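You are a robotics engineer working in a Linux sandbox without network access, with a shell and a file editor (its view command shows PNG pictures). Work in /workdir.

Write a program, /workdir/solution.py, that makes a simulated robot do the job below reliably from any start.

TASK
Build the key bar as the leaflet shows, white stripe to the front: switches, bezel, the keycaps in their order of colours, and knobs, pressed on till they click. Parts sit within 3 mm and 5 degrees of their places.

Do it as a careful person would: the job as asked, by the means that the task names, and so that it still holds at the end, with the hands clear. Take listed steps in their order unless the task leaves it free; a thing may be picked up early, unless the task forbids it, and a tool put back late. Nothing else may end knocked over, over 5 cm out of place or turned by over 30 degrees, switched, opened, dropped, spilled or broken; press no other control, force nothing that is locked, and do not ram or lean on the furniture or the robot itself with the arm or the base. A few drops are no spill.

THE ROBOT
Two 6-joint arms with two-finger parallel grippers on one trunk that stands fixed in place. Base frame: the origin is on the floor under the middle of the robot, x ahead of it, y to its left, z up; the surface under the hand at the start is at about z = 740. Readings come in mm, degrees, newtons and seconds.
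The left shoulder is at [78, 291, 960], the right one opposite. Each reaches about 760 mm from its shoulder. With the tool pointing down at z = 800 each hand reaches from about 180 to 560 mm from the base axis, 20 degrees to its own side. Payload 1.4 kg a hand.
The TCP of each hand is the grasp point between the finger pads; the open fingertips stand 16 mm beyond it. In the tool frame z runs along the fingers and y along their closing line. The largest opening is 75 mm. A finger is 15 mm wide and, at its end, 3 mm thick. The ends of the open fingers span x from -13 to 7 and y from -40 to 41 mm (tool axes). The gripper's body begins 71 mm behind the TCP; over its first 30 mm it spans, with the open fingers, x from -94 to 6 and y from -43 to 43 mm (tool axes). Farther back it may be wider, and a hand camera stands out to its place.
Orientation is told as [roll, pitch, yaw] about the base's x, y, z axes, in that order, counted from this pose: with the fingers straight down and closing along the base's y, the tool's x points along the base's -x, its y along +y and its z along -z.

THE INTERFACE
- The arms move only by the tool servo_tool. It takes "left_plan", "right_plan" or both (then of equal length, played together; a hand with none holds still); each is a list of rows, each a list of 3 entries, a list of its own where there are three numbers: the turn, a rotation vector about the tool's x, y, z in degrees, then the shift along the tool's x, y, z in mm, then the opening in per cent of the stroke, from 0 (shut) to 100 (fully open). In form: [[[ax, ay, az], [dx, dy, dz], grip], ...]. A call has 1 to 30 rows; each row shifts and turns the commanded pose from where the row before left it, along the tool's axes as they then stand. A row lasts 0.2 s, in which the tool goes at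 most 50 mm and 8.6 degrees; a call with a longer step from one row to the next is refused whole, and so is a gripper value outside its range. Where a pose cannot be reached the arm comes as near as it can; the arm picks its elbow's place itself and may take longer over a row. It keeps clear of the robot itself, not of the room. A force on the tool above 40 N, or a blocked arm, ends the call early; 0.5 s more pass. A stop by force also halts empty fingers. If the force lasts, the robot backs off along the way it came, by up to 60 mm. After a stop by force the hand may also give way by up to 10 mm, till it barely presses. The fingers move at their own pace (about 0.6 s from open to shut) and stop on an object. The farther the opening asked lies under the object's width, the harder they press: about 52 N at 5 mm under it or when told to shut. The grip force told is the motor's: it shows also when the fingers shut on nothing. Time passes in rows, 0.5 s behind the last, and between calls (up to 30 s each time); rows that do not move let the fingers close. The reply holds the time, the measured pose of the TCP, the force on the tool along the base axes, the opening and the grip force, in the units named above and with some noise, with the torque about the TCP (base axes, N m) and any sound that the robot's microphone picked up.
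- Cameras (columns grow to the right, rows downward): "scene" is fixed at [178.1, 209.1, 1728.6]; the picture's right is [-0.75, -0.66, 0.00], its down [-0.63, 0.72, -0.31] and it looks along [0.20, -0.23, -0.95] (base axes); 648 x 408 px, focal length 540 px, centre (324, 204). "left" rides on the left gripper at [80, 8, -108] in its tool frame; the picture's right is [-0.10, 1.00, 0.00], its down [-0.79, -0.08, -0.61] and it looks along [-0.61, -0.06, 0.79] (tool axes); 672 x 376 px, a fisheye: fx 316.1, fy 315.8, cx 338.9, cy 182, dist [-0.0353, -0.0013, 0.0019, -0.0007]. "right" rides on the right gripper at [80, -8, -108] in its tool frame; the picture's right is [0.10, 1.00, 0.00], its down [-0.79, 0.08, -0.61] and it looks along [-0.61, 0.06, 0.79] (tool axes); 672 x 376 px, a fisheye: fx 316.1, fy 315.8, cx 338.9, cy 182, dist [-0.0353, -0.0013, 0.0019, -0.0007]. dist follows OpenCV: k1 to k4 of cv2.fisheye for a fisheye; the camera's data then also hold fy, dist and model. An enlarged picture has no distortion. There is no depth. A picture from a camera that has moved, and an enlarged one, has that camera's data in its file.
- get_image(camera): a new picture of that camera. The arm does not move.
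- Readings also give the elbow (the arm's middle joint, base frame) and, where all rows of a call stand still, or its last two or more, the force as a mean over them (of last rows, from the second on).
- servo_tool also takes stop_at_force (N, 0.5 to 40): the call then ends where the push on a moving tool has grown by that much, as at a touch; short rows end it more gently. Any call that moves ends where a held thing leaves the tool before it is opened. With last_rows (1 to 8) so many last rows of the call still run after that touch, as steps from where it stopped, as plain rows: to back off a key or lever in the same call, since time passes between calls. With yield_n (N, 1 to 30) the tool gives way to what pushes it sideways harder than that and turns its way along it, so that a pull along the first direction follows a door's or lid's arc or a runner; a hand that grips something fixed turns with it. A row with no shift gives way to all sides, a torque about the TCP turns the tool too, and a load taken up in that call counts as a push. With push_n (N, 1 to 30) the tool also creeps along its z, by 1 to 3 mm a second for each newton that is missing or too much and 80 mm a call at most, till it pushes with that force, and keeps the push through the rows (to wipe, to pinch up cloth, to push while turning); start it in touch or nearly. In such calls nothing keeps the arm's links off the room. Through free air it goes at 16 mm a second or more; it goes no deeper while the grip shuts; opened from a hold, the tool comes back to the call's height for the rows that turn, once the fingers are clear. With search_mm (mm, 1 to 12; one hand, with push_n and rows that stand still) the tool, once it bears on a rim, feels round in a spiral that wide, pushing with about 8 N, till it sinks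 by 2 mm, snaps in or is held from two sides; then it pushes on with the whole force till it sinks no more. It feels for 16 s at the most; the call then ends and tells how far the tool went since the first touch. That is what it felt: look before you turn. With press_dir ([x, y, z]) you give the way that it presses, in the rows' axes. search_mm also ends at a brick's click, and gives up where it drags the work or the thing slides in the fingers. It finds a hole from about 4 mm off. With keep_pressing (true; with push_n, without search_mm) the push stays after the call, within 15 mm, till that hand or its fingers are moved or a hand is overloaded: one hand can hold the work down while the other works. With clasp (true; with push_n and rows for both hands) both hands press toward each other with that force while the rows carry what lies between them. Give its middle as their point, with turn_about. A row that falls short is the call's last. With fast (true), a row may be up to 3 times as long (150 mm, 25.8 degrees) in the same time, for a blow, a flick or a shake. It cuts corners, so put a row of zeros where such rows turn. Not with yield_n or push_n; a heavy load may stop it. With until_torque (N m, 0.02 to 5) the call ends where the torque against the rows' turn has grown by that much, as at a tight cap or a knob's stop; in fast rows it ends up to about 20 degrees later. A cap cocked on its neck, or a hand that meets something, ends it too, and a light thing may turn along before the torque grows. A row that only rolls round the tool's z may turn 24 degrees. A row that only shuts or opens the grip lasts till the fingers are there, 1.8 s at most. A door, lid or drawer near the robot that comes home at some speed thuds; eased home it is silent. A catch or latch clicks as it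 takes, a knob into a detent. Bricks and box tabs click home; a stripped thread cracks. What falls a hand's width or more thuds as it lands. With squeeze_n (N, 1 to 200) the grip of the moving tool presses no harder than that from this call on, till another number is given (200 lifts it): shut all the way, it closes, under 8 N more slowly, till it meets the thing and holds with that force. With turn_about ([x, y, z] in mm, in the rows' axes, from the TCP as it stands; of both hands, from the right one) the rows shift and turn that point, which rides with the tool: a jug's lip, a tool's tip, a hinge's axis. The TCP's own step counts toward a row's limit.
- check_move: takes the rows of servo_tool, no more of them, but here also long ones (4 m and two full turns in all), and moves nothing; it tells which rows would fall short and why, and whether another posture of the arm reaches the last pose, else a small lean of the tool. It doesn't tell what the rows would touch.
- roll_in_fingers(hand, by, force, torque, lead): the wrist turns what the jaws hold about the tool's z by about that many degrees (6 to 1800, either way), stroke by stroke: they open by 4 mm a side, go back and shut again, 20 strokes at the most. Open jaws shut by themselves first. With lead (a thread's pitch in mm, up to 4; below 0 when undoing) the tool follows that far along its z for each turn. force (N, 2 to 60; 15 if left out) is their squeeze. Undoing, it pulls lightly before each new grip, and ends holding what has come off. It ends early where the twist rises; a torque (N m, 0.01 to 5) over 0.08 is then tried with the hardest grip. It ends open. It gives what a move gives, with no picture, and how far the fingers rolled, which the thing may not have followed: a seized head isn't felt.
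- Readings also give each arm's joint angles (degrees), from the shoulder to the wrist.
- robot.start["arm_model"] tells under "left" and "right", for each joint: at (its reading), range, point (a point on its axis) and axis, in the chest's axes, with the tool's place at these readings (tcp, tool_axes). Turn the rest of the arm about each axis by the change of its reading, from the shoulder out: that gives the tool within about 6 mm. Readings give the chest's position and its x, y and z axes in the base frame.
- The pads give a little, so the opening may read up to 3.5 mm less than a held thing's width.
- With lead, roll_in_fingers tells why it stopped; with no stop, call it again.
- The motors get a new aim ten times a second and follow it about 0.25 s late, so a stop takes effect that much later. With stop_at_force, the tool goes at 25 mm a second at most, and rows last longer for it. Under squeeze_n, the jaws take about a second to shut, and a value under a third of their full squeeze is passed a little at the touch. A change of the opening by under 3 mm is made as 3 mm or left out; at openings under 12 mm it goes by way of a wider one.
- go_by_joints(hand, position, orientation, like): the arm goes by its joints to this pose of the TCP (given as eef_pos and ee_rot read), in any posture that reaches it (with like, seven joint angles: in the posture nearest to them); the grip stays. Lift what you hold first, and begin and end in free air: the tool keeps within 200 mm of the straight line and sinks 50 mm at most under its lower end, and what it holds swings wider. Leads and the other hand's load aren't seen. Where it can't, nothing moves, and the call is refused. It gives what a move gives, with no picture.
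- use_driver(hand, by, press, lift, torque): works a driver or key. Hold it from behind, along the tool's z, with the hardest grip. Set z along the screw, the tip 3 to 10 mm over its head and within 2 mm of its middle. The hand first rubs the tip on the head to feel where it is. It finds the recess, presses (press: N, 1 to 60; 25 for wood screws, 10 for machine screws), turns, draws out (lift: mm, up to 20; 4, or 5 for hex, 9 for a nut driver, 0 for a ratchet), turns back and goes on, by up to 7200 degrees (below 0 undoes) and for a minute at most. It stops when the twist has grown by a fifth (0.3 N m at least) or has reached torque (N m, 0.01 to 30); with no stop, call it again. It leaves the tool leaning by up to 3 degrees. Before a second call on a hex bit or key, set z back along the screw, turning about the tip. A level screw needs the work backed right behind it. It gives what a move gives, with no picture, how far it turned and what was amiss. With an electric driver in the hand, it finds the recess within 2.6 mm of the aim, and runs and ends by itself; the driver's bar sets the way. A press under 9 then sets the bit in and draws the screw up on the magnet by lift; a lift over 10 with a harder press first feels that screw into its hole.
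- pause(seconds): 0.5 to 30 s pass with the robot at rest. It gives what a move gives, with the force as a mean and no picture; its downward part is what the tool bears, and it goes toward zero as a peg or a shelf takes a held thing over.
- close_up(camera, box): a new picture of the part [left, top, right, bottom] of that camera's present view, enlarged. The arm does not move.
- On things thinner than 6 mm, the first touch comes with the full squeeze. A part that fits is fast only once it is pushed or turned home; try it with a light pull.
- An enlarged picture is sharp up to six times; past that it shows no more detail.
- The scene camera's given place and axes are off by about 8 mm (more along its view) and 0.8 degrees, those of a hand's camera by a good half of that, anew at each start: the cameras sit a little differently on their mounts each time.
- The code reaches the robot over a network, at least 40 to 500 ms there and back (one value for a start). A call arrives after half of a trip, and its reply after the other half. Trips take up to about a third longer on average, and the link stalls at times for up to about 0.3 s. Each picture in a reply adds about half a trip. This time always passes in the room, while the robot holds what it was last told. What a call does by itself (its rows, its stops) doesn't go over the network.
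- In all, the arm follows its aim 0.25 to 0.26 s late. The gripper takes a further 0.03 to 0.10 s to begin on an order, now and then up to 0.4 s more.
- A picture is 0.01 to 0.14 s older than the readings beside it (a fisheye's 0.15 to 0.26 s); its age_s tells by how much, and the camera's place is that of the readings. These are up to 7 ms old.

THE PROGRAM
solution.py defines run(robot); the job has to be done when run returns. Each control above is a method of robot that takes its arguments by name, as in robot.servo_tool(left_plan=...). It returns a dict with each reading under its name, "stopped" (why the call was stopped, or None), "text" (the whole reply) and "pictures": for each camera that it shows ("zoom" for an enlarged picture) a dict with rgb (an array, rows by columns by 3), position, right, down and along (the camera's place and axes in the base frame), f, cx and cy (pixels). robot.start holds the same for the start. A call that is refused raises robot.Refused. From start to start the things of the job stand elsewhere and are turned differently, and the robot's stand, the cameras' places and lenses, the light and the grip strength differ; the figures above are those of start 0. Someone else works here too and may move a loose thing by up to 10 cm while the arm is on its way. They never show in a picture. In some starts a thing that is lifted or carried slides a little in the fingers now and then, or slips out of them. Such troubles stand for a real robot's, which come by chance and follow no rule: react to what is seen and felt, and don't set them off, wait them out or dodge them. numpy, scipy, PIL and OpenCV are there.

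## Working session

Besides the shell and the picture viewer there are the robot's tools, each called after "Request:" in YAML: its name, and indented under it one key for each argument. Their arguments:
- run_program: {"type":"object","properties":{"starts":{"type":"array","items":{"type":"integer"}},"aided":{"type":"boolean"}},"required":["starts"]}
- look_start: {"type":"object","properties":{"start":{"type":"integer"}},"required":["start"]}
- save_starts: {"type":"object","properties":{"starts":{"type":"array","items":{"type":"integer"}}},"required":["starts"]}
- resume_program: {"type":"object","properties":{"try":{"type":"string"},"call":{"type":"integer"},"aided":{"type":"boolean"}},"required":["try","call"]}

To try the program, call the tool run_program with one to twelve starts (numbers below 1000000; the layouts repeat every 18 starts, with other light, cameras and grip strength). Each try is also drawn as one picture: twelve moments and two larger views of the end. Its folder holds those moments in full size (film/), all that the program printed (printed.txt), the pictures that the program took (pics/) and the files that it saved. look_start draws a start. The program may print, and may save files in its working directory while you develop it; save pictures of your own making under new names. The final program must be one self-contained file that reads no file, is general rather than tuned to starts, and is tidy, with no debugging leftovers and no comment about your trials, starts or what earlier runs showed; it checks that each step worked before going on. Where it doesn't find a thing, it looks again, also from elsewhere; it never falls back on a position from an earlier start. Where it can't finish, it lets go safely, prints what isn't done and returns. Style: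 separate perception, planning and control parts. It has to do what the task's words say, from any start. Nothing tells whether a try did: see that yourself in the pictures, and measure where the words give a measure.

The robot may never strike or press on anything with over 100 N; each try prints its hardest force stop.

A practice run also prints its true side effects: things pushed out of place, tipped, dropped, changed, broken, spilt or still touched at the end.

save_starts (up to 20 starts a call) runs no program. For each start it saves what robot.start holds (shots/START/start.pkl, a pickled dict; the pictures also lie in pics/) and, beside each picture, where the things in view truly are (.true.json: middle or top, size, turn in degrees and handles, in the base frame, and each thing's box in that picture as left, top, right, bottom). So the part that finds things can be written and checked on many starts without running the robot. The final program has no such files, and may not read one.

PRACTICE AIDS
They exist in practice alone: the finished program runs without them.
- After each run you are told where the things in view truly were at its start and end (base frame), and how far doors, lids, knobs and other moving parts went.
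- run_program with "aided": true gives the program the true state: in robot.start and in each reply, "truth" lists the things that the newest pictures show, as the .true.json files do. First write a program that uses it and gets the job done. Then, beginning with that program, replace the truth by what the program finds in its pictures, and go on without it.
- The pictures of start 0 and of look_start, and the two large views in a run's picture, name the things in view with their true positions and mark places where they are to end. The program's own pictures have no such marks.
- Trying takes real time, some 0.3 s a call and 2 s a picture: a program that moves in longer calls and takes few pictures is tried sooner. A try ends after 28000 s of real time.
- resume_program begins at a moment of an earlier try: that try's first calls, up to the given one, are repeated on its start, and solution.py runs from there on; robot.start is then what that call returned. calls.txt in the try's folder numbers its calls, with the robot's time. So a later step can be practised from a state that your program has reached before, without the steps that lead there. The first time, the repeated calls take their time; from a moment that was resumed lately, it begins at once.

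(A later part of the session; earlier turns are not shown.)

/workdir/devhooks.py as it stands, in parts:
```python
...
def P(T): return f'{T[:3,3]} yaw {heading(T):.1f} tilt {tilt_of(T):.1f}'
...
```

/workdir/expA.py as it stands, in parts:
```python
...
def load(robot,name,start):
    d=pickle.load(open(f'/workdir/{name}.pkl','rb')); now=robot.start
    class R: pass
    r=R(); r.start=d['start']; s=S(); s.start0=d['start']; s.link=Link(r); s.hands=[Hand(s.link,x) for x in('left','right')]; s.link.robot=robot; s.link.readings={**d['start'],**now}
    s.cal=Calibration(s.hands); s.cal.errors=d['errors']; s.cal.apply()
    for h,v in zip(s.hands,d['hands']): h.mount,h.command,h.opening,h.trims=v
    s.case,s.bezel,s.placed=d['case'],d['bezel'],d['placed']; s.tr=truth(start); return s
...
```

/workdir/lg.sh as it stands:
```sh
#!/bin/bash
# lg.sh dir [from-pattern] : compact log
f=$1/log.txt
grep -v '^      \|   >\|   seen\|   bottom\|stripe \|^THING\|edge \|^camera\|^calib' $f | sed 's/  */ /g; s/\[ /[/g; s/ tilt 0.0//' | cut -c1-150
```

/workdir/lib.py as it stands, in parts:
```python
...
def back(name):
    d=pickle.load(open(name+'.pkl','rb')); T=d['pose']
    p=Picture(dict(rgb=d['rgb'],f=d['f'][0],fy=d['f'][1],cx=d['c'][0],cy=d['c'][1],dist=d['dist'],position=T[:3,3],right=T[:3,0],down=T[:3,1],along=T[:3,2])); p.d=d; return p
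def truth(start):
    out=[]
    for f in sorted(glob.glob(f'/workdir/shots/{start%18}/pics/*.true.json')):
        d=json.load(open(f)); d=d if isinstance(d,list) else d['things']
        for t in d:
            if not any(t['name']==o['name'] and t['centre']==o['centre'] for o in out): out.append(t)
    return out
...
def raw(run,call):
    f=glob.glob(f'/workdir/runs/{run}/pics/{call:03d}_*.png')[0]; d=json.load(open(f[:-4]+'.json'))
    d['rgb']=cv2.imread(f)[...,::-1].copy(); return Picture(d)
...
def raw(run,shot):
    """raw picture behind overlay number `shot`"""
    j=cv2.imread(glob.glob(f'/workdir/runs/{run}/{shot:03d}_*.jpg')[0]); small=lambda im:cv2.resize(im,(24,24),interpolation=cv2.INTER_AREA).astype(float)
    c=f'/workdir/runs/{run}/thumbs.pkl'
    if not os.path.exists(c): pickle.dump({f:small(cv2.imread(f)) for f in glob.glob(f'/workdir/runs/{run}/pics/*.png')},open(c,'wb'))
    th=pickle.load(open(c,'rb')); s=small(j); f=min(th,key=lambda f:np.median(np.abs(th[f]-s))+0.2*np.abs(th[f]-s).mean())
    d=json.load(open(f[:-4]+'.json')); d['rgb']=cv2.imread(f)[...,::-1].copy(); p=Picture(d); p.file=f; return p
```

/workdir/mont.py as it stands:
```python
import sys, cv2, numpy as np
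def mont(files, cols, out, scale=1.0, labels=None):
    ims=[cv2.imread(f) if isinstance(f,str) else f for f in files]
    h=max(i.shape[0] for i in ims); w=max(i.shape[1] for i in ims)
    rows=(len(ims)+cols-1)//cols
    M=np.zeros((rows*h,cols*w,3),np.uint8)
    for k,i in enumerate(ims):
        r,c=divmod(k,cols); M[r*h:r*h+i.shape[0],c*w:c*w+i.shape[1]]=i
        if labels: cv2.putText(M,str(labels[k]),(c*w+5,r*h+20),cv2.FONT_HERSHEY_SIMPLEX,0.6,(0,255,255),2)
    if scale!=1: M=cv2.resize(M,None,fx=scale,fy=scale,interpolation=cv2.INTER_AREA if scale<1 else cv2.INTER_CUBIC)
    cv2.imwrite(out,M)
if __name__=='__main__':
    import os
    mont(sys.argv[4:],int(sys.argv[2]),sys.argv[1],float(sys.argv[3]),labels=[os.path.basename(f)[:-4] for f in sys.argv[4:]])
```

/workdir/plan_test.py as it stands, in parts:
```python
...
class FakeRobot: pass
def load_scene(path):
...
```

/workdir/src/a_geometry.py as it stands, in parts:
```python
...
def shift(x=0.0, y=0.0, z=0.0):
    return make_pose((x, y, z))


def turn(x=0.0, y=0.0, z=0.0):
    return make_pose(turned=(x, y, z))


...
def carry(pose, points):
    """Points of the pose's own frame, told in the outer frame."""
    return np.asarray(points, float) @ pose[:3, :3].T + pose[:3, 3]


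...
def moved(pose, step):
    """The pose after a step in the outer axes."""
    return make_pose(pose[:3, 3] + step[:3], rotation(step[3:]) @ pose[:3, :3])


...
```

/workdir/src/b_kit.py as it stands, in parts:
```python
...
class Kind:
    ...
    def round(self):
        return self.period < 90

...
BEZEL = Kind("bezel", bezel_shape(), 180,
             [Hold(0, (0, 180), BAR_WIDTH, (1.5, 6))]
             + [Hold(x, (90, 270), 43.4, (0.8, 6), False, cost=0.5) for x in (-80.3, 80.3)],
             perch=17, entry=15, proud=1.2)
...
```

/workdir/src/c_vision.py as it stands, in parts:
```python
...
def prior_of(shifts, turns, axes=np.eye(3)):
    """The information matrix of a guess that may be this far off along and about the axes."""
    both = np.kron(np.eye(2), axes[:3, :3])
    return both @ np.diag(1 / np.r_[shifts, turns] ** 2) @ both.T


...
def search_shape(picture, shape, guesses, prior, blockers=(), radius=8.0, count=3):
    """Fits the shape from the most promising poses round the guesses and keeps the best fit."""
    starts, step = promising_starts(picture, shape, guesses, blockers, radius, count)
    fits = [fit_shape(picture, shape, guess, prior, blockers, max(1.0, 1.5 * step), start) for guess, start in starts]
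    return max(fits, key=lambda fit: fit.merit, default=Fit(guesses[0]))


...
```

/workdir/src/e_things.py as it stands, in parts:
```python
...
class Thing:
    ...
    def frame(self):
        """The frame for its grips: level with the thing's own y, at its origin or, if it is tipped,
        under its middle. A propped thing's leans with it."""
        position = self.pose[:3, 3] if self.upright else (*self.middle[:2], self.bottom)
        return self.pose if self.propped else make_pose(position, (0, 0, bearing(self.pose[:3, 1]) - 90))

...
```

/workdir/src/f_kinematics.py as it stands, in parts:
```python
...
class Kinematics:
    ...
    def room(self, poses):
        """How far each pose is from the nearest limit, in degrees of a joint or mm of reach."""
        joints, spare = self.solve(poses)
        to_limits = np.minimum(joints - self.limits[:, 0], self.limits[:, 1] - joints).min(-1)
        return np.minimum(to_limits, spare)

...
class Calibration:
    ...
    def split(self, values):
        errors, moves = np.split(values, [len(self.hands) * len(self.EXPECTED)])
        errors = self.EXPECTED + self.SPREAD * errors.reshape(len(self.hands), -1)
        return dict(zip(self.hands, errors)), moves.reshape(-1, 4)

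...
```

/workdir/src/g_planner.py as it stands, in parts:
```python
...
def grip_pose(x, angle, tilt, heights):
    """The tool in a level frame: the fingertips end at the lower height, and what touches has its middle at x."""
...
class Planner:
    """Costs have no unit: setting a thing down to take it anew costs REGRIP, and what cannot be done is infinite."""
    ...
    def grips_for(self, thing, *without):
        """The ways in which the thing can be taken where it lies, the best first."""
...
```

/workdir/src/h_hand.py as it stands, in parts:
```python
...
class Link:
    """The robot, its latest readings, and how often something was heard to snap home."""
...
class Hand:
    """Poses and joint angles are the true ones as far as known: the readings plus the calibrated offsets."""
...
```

```bash
cd /workdir && ./lg.sh runs/038_start9 | sed -n '/^SEAT 6/,/^SEAT 7/p' | head -70; grep -h 'TAKE bezel' runs/03[678]*/log.txt | cut -c1-140
```

```text
SEAT 6 bezel 583.8
SETBACK no way was found to move the bezel
work spot [401.5 -91.74 760. ] yaw -90.2 4.6 stay 4.6
SEAT 6 bezel 721.9
PLAN 13.9 stage [555.66 129.41 746.21] yaw -30.0 tilt 15.0
TAKE bezel [734.55 19.49 752.6 ] yaw -95.8 left x -80.3 tilt 57 joints [19.32 84.34 33.32 7.06 101.39 7.27]
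 located bezel [11.4 -0.32 -0.18 -1.7 -1.18 -8.63] 0.36 213
SETBACK the bezel is not where it was
work spot [401.92 -94.44 760. ] yaw -89.9 4.7 stay 4.7
SEAT 6 bezel 933.0
SETBACK no way was found to move the bezel
work spot [401.68 -94.7 760. ] yaw -89.9 4.4 stay 4.4
SEAT 6 bezel 1083.8
PLAN 16.8 stage [555.66 129.41 746.21] yaw -30.0 tilt 15.0
TAKE bezel [736.37 19.14 752.6 ] yaw -95.9 left x -80.3 tilt 57 joints [19.28 85.62 30.67 8.41 101.28 7.2 ]
 located bezel [4.45 -3.21 2.4 0.25 -0.75 6.24] 0.69 416
 located bezel [-8.02 0.14 1.56 -0.82 0.03 -1.2 ] 0.96 498
 pick miss [7.62 -1.37 2.46 -0.49 -0.47 1.19]
 located bezel [-8.09 0.4 0.14 0.12 1.54 5.71] 0.76 406
 pick miss [16.84 -0.21 7.67 0.16 -0.9 -5.13]
 located bezel [-6.6 -0.36 -0.67 -0.18 -0.3 -2.14] 0.93 248
 pick miss [2.51 -0.43 1.15 -0.18 -0.38 2.16]
 hoist short 8.4
 held [0.09 -0.06 0.23 1.18 0.2 0.08] 0.92 309 
 held [0.12 -0.07 0.13 1.36 0.3 0.39] 0.92 310 
 held [0.05 3.36 -2.15 0.95 0.22 0. ] 0.35 188 SLID
 set down [-0.22 1.08 -1.57 -0.55 -0.15 -0.61] 3.3
 touch down [-0.22 1.08 -1.57 -0.55 -0.15 -0.61] 3.3
 located bezel [1.42 -0.72 3.81 0.42 -0.45 -3.71] 0.98 585
PLAN 4.1 last [401.68 -94.7 760. ] yaw -89.9
TAKE bezel [564.36 134.15 740. ] yaw -34.3 left x 0 tilt 20 joints [18.53 62.48 62.74 36.5 84.87 -14.94]
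 located bezel [-9. -1.41 0.94 0.41 -0.14 0.04] 0.95 588
 located bezel [0.75 -1.01 0.39 -0.04 -0.22 -0.02] 0.86 605
 pick miss [-0.27 2.46 0.43 -0.21 -0.42 -0.35]
 located bezel [-1.31 -1.66 0.19 0.07 0.02 -0.13] 0.86 599
 pick miss [1.45 0.6 0.53 -0.26 -0.5 -0.43]
 hoist short 6.0
 held [0.05 0.01 0.04 0.12 0.11 0.41] 0.88 576 
 rivals [0.41 0.5 0.61 0.64]
 located case [-6.2 0.95 4.24 -0.19 0.06 -0.34] 0.82 808
 held [0. 0.02 0.11 0.08 0.15 0.38] 0.88 580 
 bar 0.91 721 SIGHT [1.37 -55.6 32.63 -0.2 0.83 -0.07] F -1.0
 held [-0.03 -0.02 0.09 0.42 0.27 0.39] 0.89 585 
 bar 0.75 427 SIGHT [1.08 -0.17 14.82 0.32 -0.12 -0.5 ] F 0.5
 held [-0.03 -0.01 0.1 0.34 0.26 0.39] 0.91 553 
 bar 0.76 507 SIGHT [0.33 -0.18 -0.04 0.4 0.07 -0.19] F 0.7
 inspect bezel [0.33 -0.03 -0.23 0.77 0.2 -0.21] 0.98 620 bar 0.72
SEAT 7 red keycap 1146.6
TAKE bezel [616.7  127.78 752.6 ] yaw -93.2 tilt 0.0 left x -80.3 tilt 30 joints [10.14 62.44 63.92 25.06 93.53  5.98]
TAKE bezel [515.63 128.1  740.  ] yaw -104.9 tilt 0.0 left x 0 tilt 0 joints [ 26.05  65.69  58.18  57.35  89.73 -78.9 ]
TAKE bezel [602.65 171.53 752.6 ] yaw -98.2 tilt 0.0 left x -80.3 tilt 30 joints [ 5.28 58.91 69.83 22.29 88.86 -2.69]
TAKE bezel [448.15 263.96 740.  ] yaw 179.8 tilt 0.0 left x 0 tilt 0 joints [ 5.39 51.58 85.01 44.42 90.36  5.19]
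TAKE bezel [444.98 263.54 740.  ] yaw 179.6 tilt 0.0 left x 0 tilt 0 joints [ 5.5  50.98 86.17 43.85 90.36  5.09]
TAKE bezel [657.15 121.26 752.6 ] yaw -69.7 tilt 0.0 left x -80.3 tilt 30 joints [ 13.44  68.18  50.33  36.85 106.3   29.96]
TAKE bezel [509.26 310.64 740.  ] yaw 0.2 tilt 0.0 left x 0 tilt 0 joints [-0.67 64.78 58.3  57.87 90.44 -0.43]
TAKE bezel [647.1  181.89 752.6 ] yaw -96.3 tilt 0.0 left x -80.3 tilt 30 joints [-1.1  61.16 65.03 25.23 86.85 -6.71]
TAKE bezel [514.42 -73.55 740.  ] yaw -149.8 tilt 0.0 left x 0 tilt 0 joints [  42.31   76.36   35.62   69.31   89.61 -107.47]
TAKE bezel [518.34 -67.68 740.  ] yaw -149.9 tilt 0.0 right x 0 tilt 10 joints [34.06 68.72 49.86 52.51 90.18  3.94]
TAKE bezel [680.52  21.43 740.  ] yaw -95.4 tilt 0.0 right x 80.3 tilt 54 joints [ 27.46  75.18  52.88   4.49 115.52  21.47]
TAKE bezel [664.41  36.31 752.6 ] yaw -95.7 tilt 0.0 right x 80.3 tilt 54 joints [ 29.63  71.48  57.19   4.69 117.29  23.29]
TAKE bezel [673.49  37.26 752.6 ] yaw -92.7 tilt 0.0 right x 80.3 tilt 54 joints [ 28.51  73.94  52.48   5.58 114.21  20.25]
TAKE bezel [654.88  28.96 752.6 ] yaw -100.6 tilt 0.0 right x 80.3 tilt 48 joints [ 29.67  71.68  52.25  17.43 118.02  30.12]
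TAKE bezel [517.55 -79.52 740.  ] yaw -57.1 tilt 0.0 right x 0 tilt 0 joints [ 31.3   69.29  50.41  61.65  89.12 -91.58]
TAKE bezel [605.17 147.02 752.6 ] yaw -68.4 tilt 0.0 left x -80.3 tilt 20 joints [ 10.1   60.63  63.59  39.64 100.44  30.13]
TAKE bezel [492.77 107.52 740.  ] yaw -90.3 tilt 0.0 left x 0 tilt 0 joints [ 29.15  64.93  58.64  57.47  89.73 -61.19]
TAKE bezel [561.67 250.5  752.6 ] yaw -76.7 tilt 0.0 left x 0 tilt 0 joints [  1.16  62.62  60.83  57.9   90.09 104.45]
TAKE bezel [623.61 197.63 752.6 ] yaw -92.0 tilt 0.0 left x -80.3 tilt 30 joints [ 2.65 60.74 65.6  24.79 90.63  0.41]
TAKE bezel [533.08 172.77 740.  ] yaw -89.6 tilt 0.0 left x 0 tilt 0 joints [ 20.33  68.04  51.95  61.17  89.97 -69.26]
TAKE bezel [536.7  269.03 752.6 ] yaw -98.9 tilt 0.0 left x 0 tilt 0 joints [  9.65  59.8   67.5   54.4   90.37 -89.23]
TAKE bezel [622.74 222.8  752.6 ] yaw -87.4 tilt 0.0 left x -80.3 tilt 30 joints [ 0.53 56.95 73.49 20.65 91.86  2.52]
TAKE bezel [513.07 106.96 740.  ] yaw -105.0 tilt 0.0 left x 0 tilt 0 joints [ 29.15  65.26  57.87  57.94  89.8  -75.88]
TAKE bezel [673.31 189.92 752.6 ] yaw -97.9 tilt 0.0 left x -80.3 tilt 40 joints [ 2.3  68.4  56.47 16.25 86.52 -4.41]
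TAKE bezel [514.81 330.85 740.  ] yaw -0.0 tilt 0.0 left x 0 tilt 0 joints [-3.27 67.12 55.35 58.48 90.26 -3.31]
TAKE bezel [655.48 122.2  752.6 ] yaw -69.5 tilt 0.0 left x -80.3 tilt 30 joints [ 13.32  67.68  51.72  36.06 106.42  29.96]
TAKE bezel [510.56 306.8  740.  ] yaw 0.1 tilt 0.0 left x 0 tilt 0 joints [-0.31 65.36 57.46 58.2  90.57 -0.26]
TAKE bezel [665.68 375.32 752.6 ] yaw -95.7 tilt 0.0 left x 80.3 tilt 30 joints [ 0.52 68.72 50.26 32.26 87.67 -4.57]
TAKE bezel [537.28 191.78 740.  ] yaw -104.6 tilt 0.0 left x 0 tilt 0 joints [ 18.77  62.84  62.77  55.54  89.9  -85.85]
TAKE bezel [668.49  31.15 752.6 ] yaw -95.2 tilt 0.0 right x 80.3 tilt 54 joints [ 28.77  71.57  57.25   3.93 116.6   21.9 ]
TAKE bezel [678.93  48.65 752.6 ] yaw -98.6 tilt 0.0 left x -80.3 tilt 48 joints [16.97 69.79 56.38  7.36 96.2   5.65]
TAKE bezel [671.93  37.01 752.6 ] yaw -94.7 tilt 0.0 left x -80.3 tilt 40 joints [18.6  76.15 38.69 27.22 98.86 10.8 ]
TAKE bezel [668.47  27.11 752.6 ] yaw -95.3 tilt 0.0 left x -80.3 tilt 57 joints [ 20.75  64.57  73.95 -13.31 102.86   8.67]
TAKE bezel [662.22  32.72 752.6 ] yaw -91.7 tilt 0.0 left x -80.3 tilt 48 joints [ 20.6   65.26  65.32   4.24 103.88  13.01]
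TAKE bezel [565.45 129.61 740.  ] yaw -91.1 tilt 0.0 left x 0 tilt 0 joints [ 14.47  74.94  37.79  68.49  90.   103.37]
TAKE bezel [604.08 142.64 752.6 ] yaw -68.2 tilt 0.0 left x -80.3 tilt 20 joints [ 10.64  60.71  63.53  39.85 100.48  30.85]
TAKE bezel [474.9   85.47 740.  ] yaw -74.5 tilt 0.0 left x 0 tilt 0 joints [ 31.52  66.67  55.14  59.26  89.5  -43.02]
TAKE bezel [525.91 247.67 752.6 ] yaw -78.4 tilt 0.0 left x 0 tilt 0 joints [ 11.6   61.66  62.29  56.86  90.5  -66.77]
TAKE bezel [582.51 160.3  752.6 ] yaw -97.9 tilt 0.0 left x -80.3 tilt 20 joints [ 6.52 65.35 55.9  40.27 89.59 -1.31]
TAKE bezel [491.69 193.27 740.  ] yaw -105.3 tilt 0.0 left x 0 tilt 0 joints [ 19.69  54.94  79.78  46.76  89.71 -85.6 ]
TAKE bezel [555.47 306.37 752.6 ] yaw -95.5 tilt 0.0 left x 0 tilt 0 joints [  4.87  62.28  60.9   57.94  90.43 -90.64]
TAKE bezel [734.55  19.49 752.6 ] yaw -95.8 tilt 0.0 left x -80.3 tilt 57 joints [ 19.32  84.34  33.32   7.06 101.39   7.27]
TAKE bezel [736.37  19.14 752.6 ] yaw -95.9 tilt 0.0 left x -80.3 tilt 57 joints [ 19.28  85.62  30.67   8.41 101.28   7.2 ]
TAKE bezel [564.36 134.15 740.  ] yaw -34.3 tilt 0.0 left x 0 tilt 20 joints [ 18.53  62.48  62.74  36.5   84.87 -14.94]
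```

```bash
cd /workdir && python3 mont.py view/b.png 3 0.7 runs/038_start12/23[6-9]_locate.jpg runs/038_start12/24[0-4]_locate.jpg
```

```text
(no output)
```

View /workdir/view/b.png

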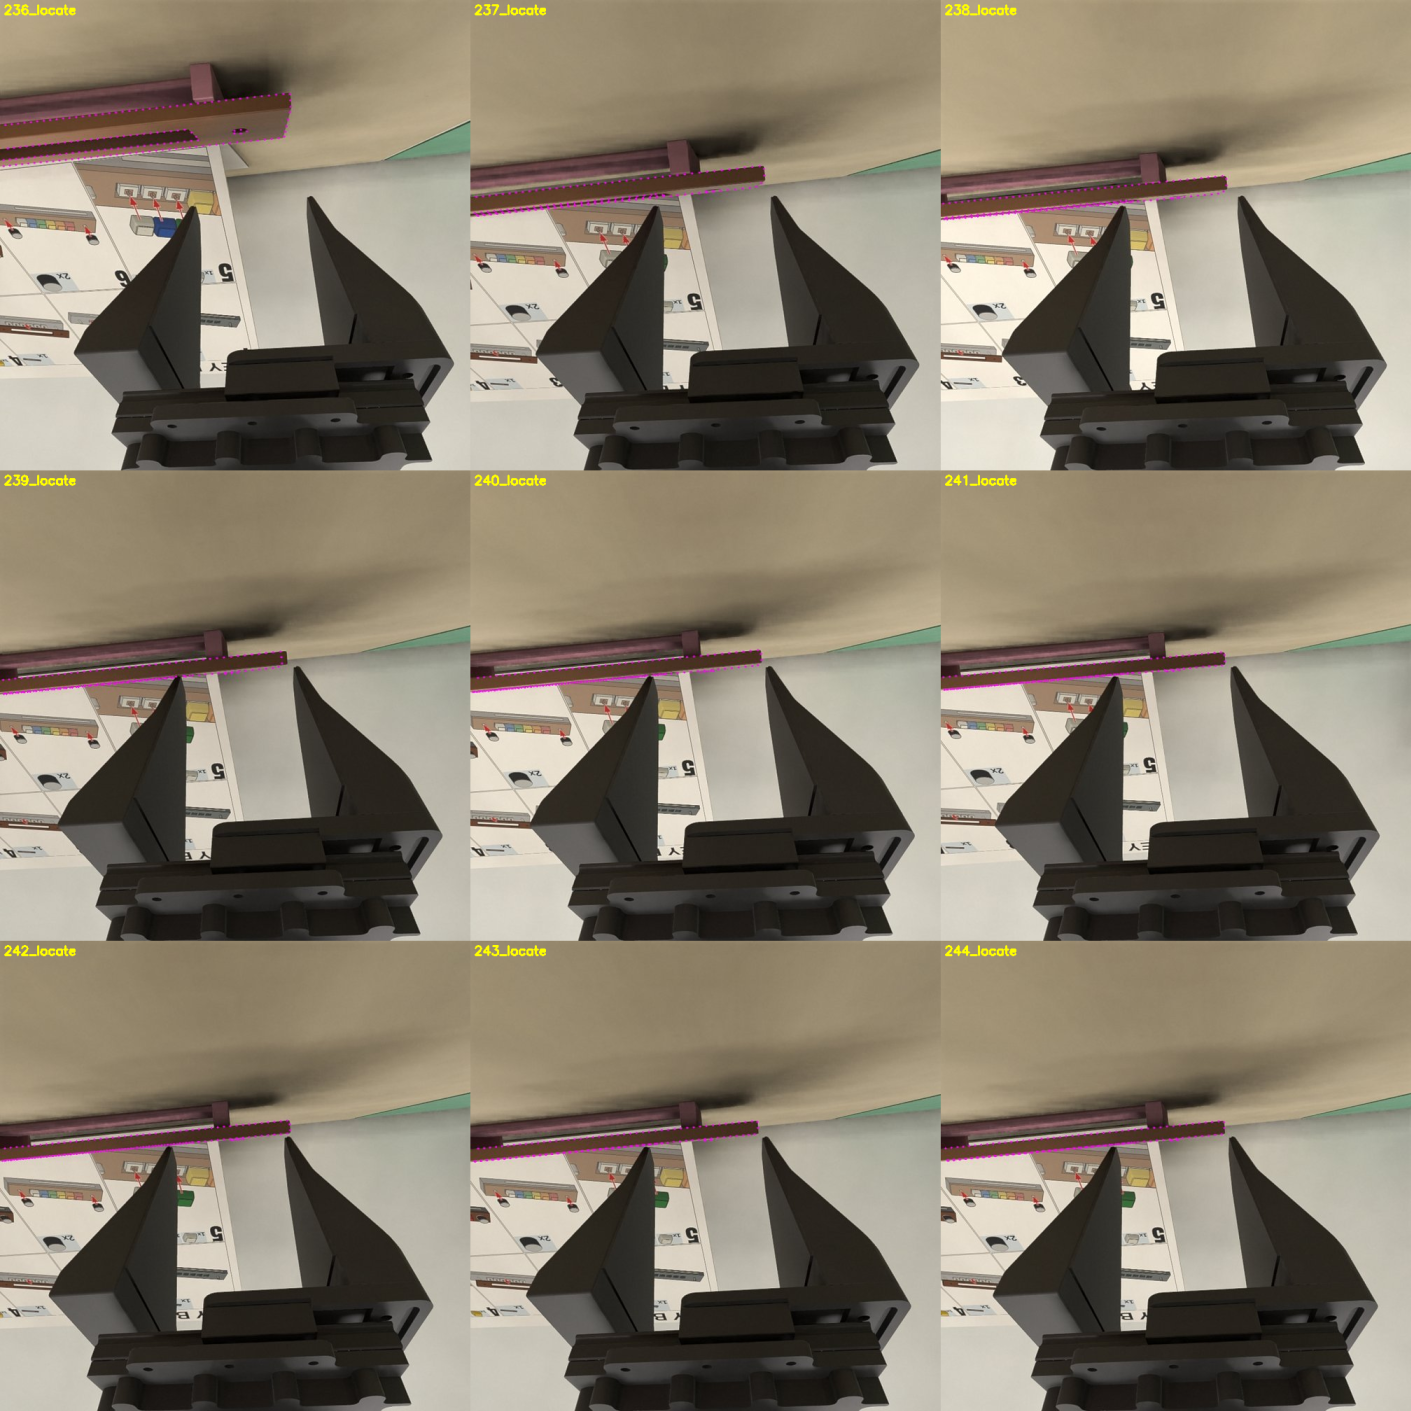

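```bash
cd /workdir && cat t34.py | head -50; cat lib.py; cat plan_test.py
```

```text
exec(open('plan_test.py').read().split("if __name__")[0])
hands,sc=load_scene('runs/037_start9/270_scene.pkl'); pl=Planner(hands,sc,[])
b=[t for t in sc.loose if t.kind is BEZEL][0]
for dx in (0,8,16,22):
    b.pose=shift(dx and 8)@b.pose
    g=pl.grips_for(b); print(P(b.pose),[(q.hand.side,q.hold.x,q.tilt,round(q.cost,1)) for q in g[:4]])
t=time.time(); v=side_views(hands,sc.bar.pose); print(time.time()-t,len(v))
for pose in (sc.bar.pose, make_pose((683,-264,760),(0,0,92)), make_pose((683,-264,760),(0,0,0)), make_pose((323,235,760),(0,0,0)), make_pose((500,0,760),(0,0,0))):
    v=side_views(hands,pose)
    for h,T in v[1:50:12]:
        c=T@h.mount; eye=carry(inverse(pose),c[:3,3]); print(h.side,T[:3,3].round(),'eye',eye.round(),round((abs(eye[1])-24)/norm(eye),2),unit(carry(inverse(c),pose[:3,3])), 'hidden', 1-unhidden(c[:3,3],carry(pose,lattice(np.arange(-90,91,10),[0],[0])),[(gripper_shape(0),T)]).mean().round(2))
    print()
import pickle, sys, time, os, json, glob
exec(open('/workdir/devhooks.py').read())
for _f in sorted(glob.glob('/workdir/src/*.py')):
    exec(compile(open(_f).read(),_f,'exec'))
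np.set_printoptions(precision=2,suppress=True,linewidth=170)
def back(name):
    d=pickle.load(open(name+'.pkl','rb')); T=d['pose']
    p=Picture(dict(rgb=d['rgb'],f=d['f'][0],fy=d['f'][1],cx=d['c'][0],cy=d['c'][1],dist=d['dist'],position=T[:3,3],right=T[:3,0],down=T[:3,1],along=T[:3,2])); p.d=d; return p
def truth(start):
    out=[]
    for f in sorted(glob.glob(f'/workdir/shots/{start%18}/pics/*.true.json')):
        d=json.load(open(f)); d=d if isinstance(d,list) else d['things']
        for t in d:
            if not any(t['name']==o['name'] and t['centre']==o['centre'] for o in out): out.append(t)
    return out
def true_pose(t):
    z=dict(case=760,bezel=753,switch=752,keycap=740,knob=740)[t['name'].split()[-1]]
    return make_pose((*t['centre'][:2],z),(0,0,t['yaw']))
def raw(run,call):
    f=glob.glob(f'/workdir/runs/{run}/pics/{call:03d}_*.png')[0]; d=json.load(open(f[:-4]+'.json'))
    d['rgb']=cv2.imread(f)[...,::-1].copy(); return Picture(d)
def overlay(p,items,bl=(),most=900):
    im=p.rgb[...,::-1].copy()
    for shape,pose in items:
        e=visible_edges(p,shape,pose,bl,most=most)
        for q in e.in_picture(p,pose)[0]: cv2.circle(im,(int(q[0]*16-8),int(q[1]*16-8)),12,(255,0,255),-1,cv2.LINE_AA,4)
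    return im
def raw(run,shot):
    """raw picture behind overlay number `shot`"""
    j=cv2.imread(glob.glob(f'/workdir/runs/{run}/{shot:03d}_*.jpg')[0]); small=lambda im:cv2.resize(im,(24,24),interpolation=cv2.INTER_AREA).astype(float)
    c=f'/workdir/runs/{run}/thumbs.pkl'
    if not os.path.exists(c): pickle.dump({f:small(cv2.imread(f)) for f in glob.glob(f'/workdir/runs/{run}/pics/*.png')},open(c,'wb'))
    th=pickle.load(open(c,'rb')); s=small(j); f=min(th,key=lambda f:np.median(np.abs(th[f]-s))+0.2*np.abs(th[f]-s).mean())
    d=json.load(open(f[:-4]+'.json')); d['rgb']=cv2.imread(f)[...,::-1].copy(); p=Picture(d); p.file=f; return p
exec(open('/workdir/lib.py').read())
LOG_TO_STDOUT=True; SHOTS=False
KINDS={k.name:k for k in [CASE,BEZEL,SWITCH,KNOB,*CAPS.values()]}
class FakeRobot: pass
def load_scene(path):
    d=pickle.load(open(path,'rb')); n=int(path.split('start')[1].split('/')[0])%18
    r=FakeRobot(); r.start=pickle.load(open(f'/workdir/shots/{n}/start.pkl','rb'))
    hands=[Hand(Link(r),s) for s in ('left','right')]
    for h,(o,f) in zip(hands,d['cal']): h.offsets,h.arm.footing=o,f
    sc=Scene.__new__(Scene); sc.fixtures=d['fixtures'].astype(np.float32); sc.ground=d['ground']; sc.loose=[]
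    for name,T,sup in d['things']:
        k=KINDS[name]
        if k is SWITCH and tilt_of(T)<20 and sup==740: sup=HOLDER; T=T.copy(); T[2,3]=HOLDER-0.3; T[:2,3]-=(8,0)
        t=Thing(k,k.shape_on(sup) if tilt_of(T)<25 else k.shape,T,sup)
        if k is CASE: sc.bar=t
        else: sc.loose.append(t)
    return hands,sc
def say(thing,m):
    g=m.grip
    print(f'  {thing.kind.name:14s}',P(thing.pose),g.hand.side,'x',g.hold.x,'tilt',g.tilt,'roll',g.hand.arm.joints_for(thing.frame@g.pose)[5].round(),'cost',round(m.cost,1),'LAST' if m.last else 'stage',P(m.goal))
def put(thing,goal):
    thing.shape=thing.shape if thing.kind is CASE else thing.kind.shape
    thing.pose,thing.support=goal,TABLE
    if tilt_of(goal)<30: thing.pose=shift(*thing.middle[:2],TABLE)@turn(z=heading(thing.frame))@lying(thing.shape)
def fetch(pl,thing,place):
    for enough in (Planner.REGRIP,20,20,20,20,np.inf):
        m=pl.move_for(thing,place,enough); say(thing,m)
        if m.last: return m
        put(thing,m.goal)
    raise Setback('never')
def dry(path):
    hands,sc=load_scene(path); pl=Planner(hands,sc,[]); t0=time.time()
    spot=pl.work_spot(SEATS); print(' t',round(time.time()-t0,1))
    if spot is not None:
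        for thing,b in pl.in_the_way(spot[None]).items():
            if b[0]: m=pl.move_aside(thing,spot); say(thing,m); put(thing,m.goal)
        put(sc.bar,fetch(pl,sc.bar,spot).goal)
    for i,seat in enumerate(SEATS):
        place=sc.bar.pose@seat.pose
        thing=pl.handiest(seat.kind,place); fetch(pl,thing,place); sc.loose.remove(thing); sc.bar.shape=bar_shape(SEATS[:i+1])
    print(' t',round(time.time()-t0,1))
if __name__=='__main__':
    for p in sys.argv[1:]:
        print(p)
        try: dry(p)
        except Setback as e: print('SETBACK',e)
```

```bash
cd /workdir && cat > t36.py <<'EOF'
exec(open('plan_test.py').read().split("if __name__")[0])
import glob
for f in sorted(glob.glob('runs/038_start9/*_scene.pkl'))+sorted(glob.glob('runs/037_start9/*_scene.pkl')):
    hands,sc=load_scene(f); pl=Planner(hands,sc,[])
    b=[t for t in sc.loose if t.kind is BEZEL]
    if not b: continue
    b=b[0]
    out=[]
    for hand,x in ((hands[0],-80.3),(hands[1],80.3)):
        for tilt in (48,51,54,57,59):
            r=max(hand.arm.room(b.frame@grip_pose(x,a,tilt,(0.8,6))) for a in (90,270))
            out.append(f'{hand.side[0]}{tilt}:{r:.0f}')
    print(f[5:],P(b.pose)[:32],' '.join(out), 'n',len(pl.grips_for(b)))
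print([ (t['name'],t['centre'],t['yaw']) for t in truth(9) if 'bezel' in t['name']])
for n in (9,12):
    s=pickle.load(open(f'shots/{n}/start.pkl','rb'))
    r=FakeRobot(); r.start=s
    for side in ('left','right'): print(n,side,Hand(Link(r),side).mount[:3,3])
EOF
python3 t36.py
```

```text
038_start9/111_scene.pkl [738.99  16.97 752.6 ] yaw -95.7 l48:-28 l51:-18 l54:-8 l57:1 l59:6 r48:-43 r51:-34 r54:-25 r57:-17 r59:-12 n 0
038_start9/295_scene.pkl [734.55  19.49 752.6 ] yaw -95.8 l48:-23 l51:-13 l54:-3 l57:6 l59:11 r48:-40 r51:-31 r54:-22 r57:-14 r59:-9 n 1
038_start9/348_scene.pkl [740.1   15.76 752.6 ] yaw -95.8 l48:-29 l51:-19 l54:-10 l57:-1 l59:5 r48:-44 r51:-35 r54:-26 r57:-17 r59:-12 n 0
038_start9/395_scene.pkl [736.37  19.14 752.6 ] yaw -95.9 l48:-25 l51:-15 l54:-5 l57:4 l59:9 r48:-42 r51:-33 r54:-24 r57:-16 r59:-10 n 1
037_start9/107_scene.pkl [748.75  11.87 740.  ] yaw -95.3 l48:-39 l51:-29 l54:-19 l57:-11 l59:-6 r48:-48 r51:-39 r54:-30 r57:-22 r59:-17 n 0
037_start9/270_scene.pkl [728.67  10.88 752.6 ] yaw -96.2 l48:-21 l51:-11 l54:-1 l57:8 l59:13 r48:-29 r51:-20 r54:-11 r57:-3 r59:2 n 1
037_start9/354_scene.pkl [751.17   8.41 740.  ] yaw -95.5 l48:-42 l51:-32 l54:-23 l57:-14 l59:-9 r48:-49 r51:-40 r54:-31 r57:-23 r59:-18 n 0
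037_start9/400_scene.pkl [729.88  10.67 752.6 ] yaw -96.3 l48:-22 l51:-12 l54:-2 l57:6 l59:12 r48:-30 r51:-21 r54:-12 r57:-4 r59:1 n 1
037_start9/454_scene.pkl [750.34  10.32 740.  ] yaw -95.6 l48:-41 l51:-31 l54:-22 l57:-13 l59:-8 r48:-49 r51:-40 r54:-31 r57:-23 r59:-18 n 0
[('wooden bezel', [737.0, 25.0, 756.0], -96.0)]
9 left [  78.79    7.51 -107.26]
9 right [  79.68   -7.34 -108.1 ]
12 left [  79.59    8.49 -107.64]
12 right [  79.75   -7.4  -108.32]
```

```bash
cd /workdir && awk '/TAKE bezel \[736/{f=1} f{print} /touch down/{if(f)exit}' runs/038_start9/log.txt | cut -c1-150 | head -50; ls runs/038_start9/ | grep -A8 '396_'
```

```text
TAKE bezel [736.37  19.14 752.6 ] yaw -95.9 tilt 0.0 left x -80.3 tilt 57 joints [ 19.28  85.62  30.67   8.41 101.28   7.2 ]
      1095.4 l n16 [736.5  97.3 804.5] F [-2.  2.  0.] w 55.9 
   located bezel [ 4.45 -3.21  2.4   0.25 -0.75  6.24] 0.69 416
   > 396_locate
      1098.9 l n10 [737.3  94.7 784.3] F [ 6. -2. -1.] w 55.9 
      trim [ 1.61 -0.71  4.13] [-0.8   0.35 -2.06]
   located bezel [-8.02  0.14  1.56 -0.82  0.03 -1.2 ] 0.96 498
   > 397_locate
   pick miss [ 7.62 -1.37  2.46 -0.49 -0.47  1.19]
      1102.0 l n10 [729.2  95.6 789.7] F [-2.  0.  1.] w 55.9 
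      trim [ 1.09 -0.43  8.02] [-1.35  0.57 -4.56]
   located bezel [-8.09  0.4   0.14  0.12  1.54  5.71] 0.76 406
   > 398_locate
   pick miss [16.84 -0.21  7.67  0.16 -0.9  -5.13]
      1105.1 l n10 [710.1  95.6 782.4] F [-0. -0.  1.] w 55.9 
      trim [-0.92 -0.62  0.57] [-0.89  0.88 -4.85]
   located bezel [-6.6  -0.36 -0.67 -0.18 -0.3  -2.14] 0.93 248
   > 399_locate
   pick miss [ 2.51 -0.43  1.15 -0.18 -0.38  2.16]
      1106.8 l n2 [709.9  94.3 782.7] F [-2.  1.  1.] w 43.0 
      1108.1 l n3 [706.6  94.8 805.9] F [ 2. -1. -1.] w 43.0 
   hoist short 8.4
   held [ 0.09 -0.06  0.23  1.18  0.2   0.08] 0.92 309 
   > 400_held
      1112.0 l n14 [485.5 164.4 797.2] F [0. 0. 1.] w 43.0 
   held [ 0.12 -0.07  0.13  1.36  0.3   0.39] 0.92 310 
   > 401_held
      1114.9 l n9 [485.  166.7 768.1] F [-3.  1.  3.] w 42.7 
      trim [-1.05 -1.66 -0.  ] [-1.25  2.79 -0.96]
   held [ 0.05  3.36 -2.15  0.95  0.22  0.  ] 0.35 188 SLID
   > 402_held
   set down [-0.22  1.08 -1.57 -0.55 -0.15 -0.61] 3.3
   touch down [-0.22  1.08 -1.57 -0.55 -0.15 -0.61] 3.3
396_locate.jpg
396_locate.pkl
397_locate.jpg
398_locate.jpg
399_locate.jpg
400_held.jpg
401_held.jpg
402_held.jpg
402_held.pkl
403_locate.jpg
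```

```bash
cd /workdir && python3 mont.py view/b.png 3 0.7 runs/038_start9/39[6-9]_locate.jpg runs/038_start9/40[02]_held.jpg
```

```text
(no output)
```

View /workdir/view/b.png

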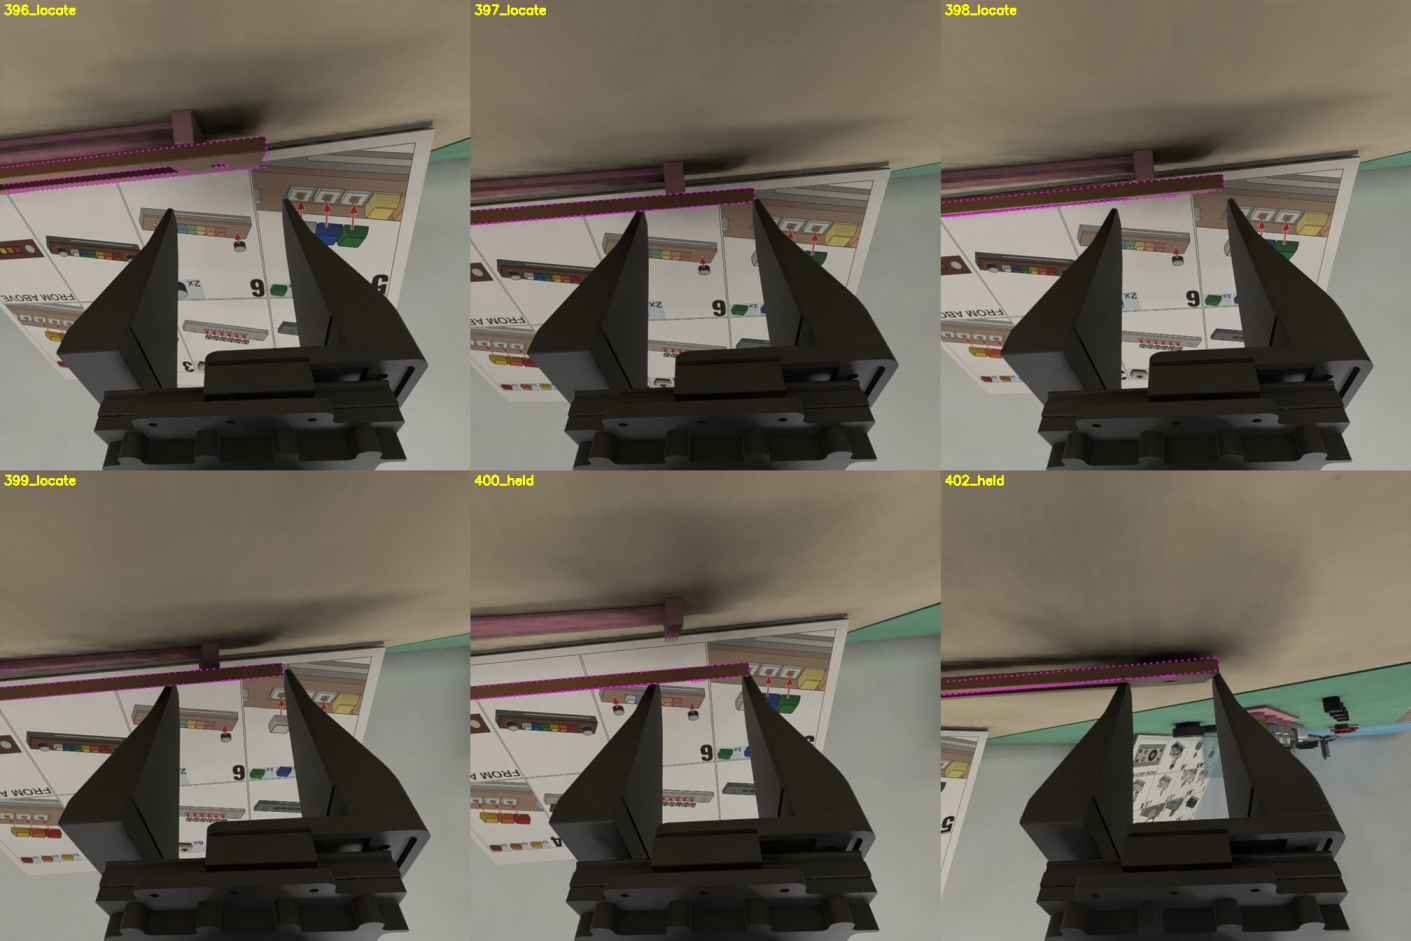

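```bash
cd /workdir && cat > t37.py <<'EOF'
exec(open('lib.py').read())
LOG_TO_STDOUT=True; SHOTS=False
p=back('runs/038_start9/396_locate'); T=p.d['poses'][0]
class S: pass
bl=[]
for solids,pose in p.d['blockers']:
    s=S(); s.solids=solids; bl.append((s,pose))
print('eye',p.eye,'fit',P(T),'f',p.focal)
for dx in range(-30,21,5):
    best=[]
    for yaw in (-8,-4,0,4):
        g=moved(T,np.array([dx,0,0,0,0,0.]))
        e=carry(g,(-80,0,0)); g=shift(*e)@turn(z=yaw)@shift(*-e)@g
        f=search_shape(p,BEZEL.shape,[shift(z=z)@g for z in (-4,-2,0,2,4)],prior_of((0.3,6,4),(2,2,0.3)),bl,8,5)
        best.append(f)
    f=max(best,key=lambda f:f.merit)
    print(dx,P(f.pose),'end',carry(f.pose,(-80.3,0,0)),round(f.support,2),round(f.merit))
ims=[cv2.resize(raw('038_start9',n).rgb[170:330,150:470,::-1],None,fx=2.2,fy=2.2,interpolation=cv2.INTER_CUBIC) for n in (396,397,398,399,400,402)]
cv2.imwrite('view/b.png',np.vstack([np.hstack(ims[i:i+2]) for i in (0,2,4)]))
EOF
python3 t37.py; grep '^calib' runs/038_start9/log.txt
```

```text
eye [598.95 117.99 782.9 ] fit [740.82  15.93 755.  ] yaw -89.7 tilt 0.8 f [406.6 406.6]
-30 [716.41  21.69 758.87] yaw -85.7 tilt 1.2 end [710.45 101.75 760.07] 0.62 265
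-25 [721.41  20.35 758.07] yaw -85.7 tilt 1.0 end [715.44 100.42 759.29] 0.64 291
-20 [726.41  19.13 757.28] yaw -85.7 tilt 0.9 end [720.42  99.2  758.48] 0.64 301
-15 [720.29  14.43 758.18] yaw -93.8 tilt 0.7 end [725.67  94.55 757.95] 0.73 315
-10 [730.86  15.86 756.57] yaw -89.8 tilt 0.4 end [730.59  96.16 757.12] 0.69 330
-5 [741.43  13.32 754.93] yaw -85.8 tilt 1.1 end [735.54  93.4  756.21] 0.66 343
0 [746.4   11.76 754.14] yaw -85.8 tilt 1.3 end [740.46  91.83 755.35] 0.68 364
5 [751.38  11.72 753.34] yaw -85.7 tilt 1.7 end [745.36  91.79 754.49] 0.68 379
10 [756.37   8.58 752.51] yaw -85.7 tilt 2.0 end [750.3   88.64 753.63] 0.67 375
15 [755.8    7.27 752.62] yaw -89.7 tilt 1.7 end [755.35  87.56 753.  ] 0.68 361
20 [766.38  11.02 750.94] yaw -85.7 tilt 2.7 end [760.31  91.08 752.03] 0.61 351
calibration left [ 0.1   2.8  -3.16  4.22 -2.19  1.36  4.16  6.86  1.73 -0.53 -0.89] 49 [0.64 1.04 0.8  0.34 0.28 0.13]
calibration right [ 0.37  2.12 -1.13  0.52  1.05  0.24 -4.15 -6.86  4.41  0.16 -1.11] 49 [0.64 1.04 0.8  0.34 0.28 0.13]
```

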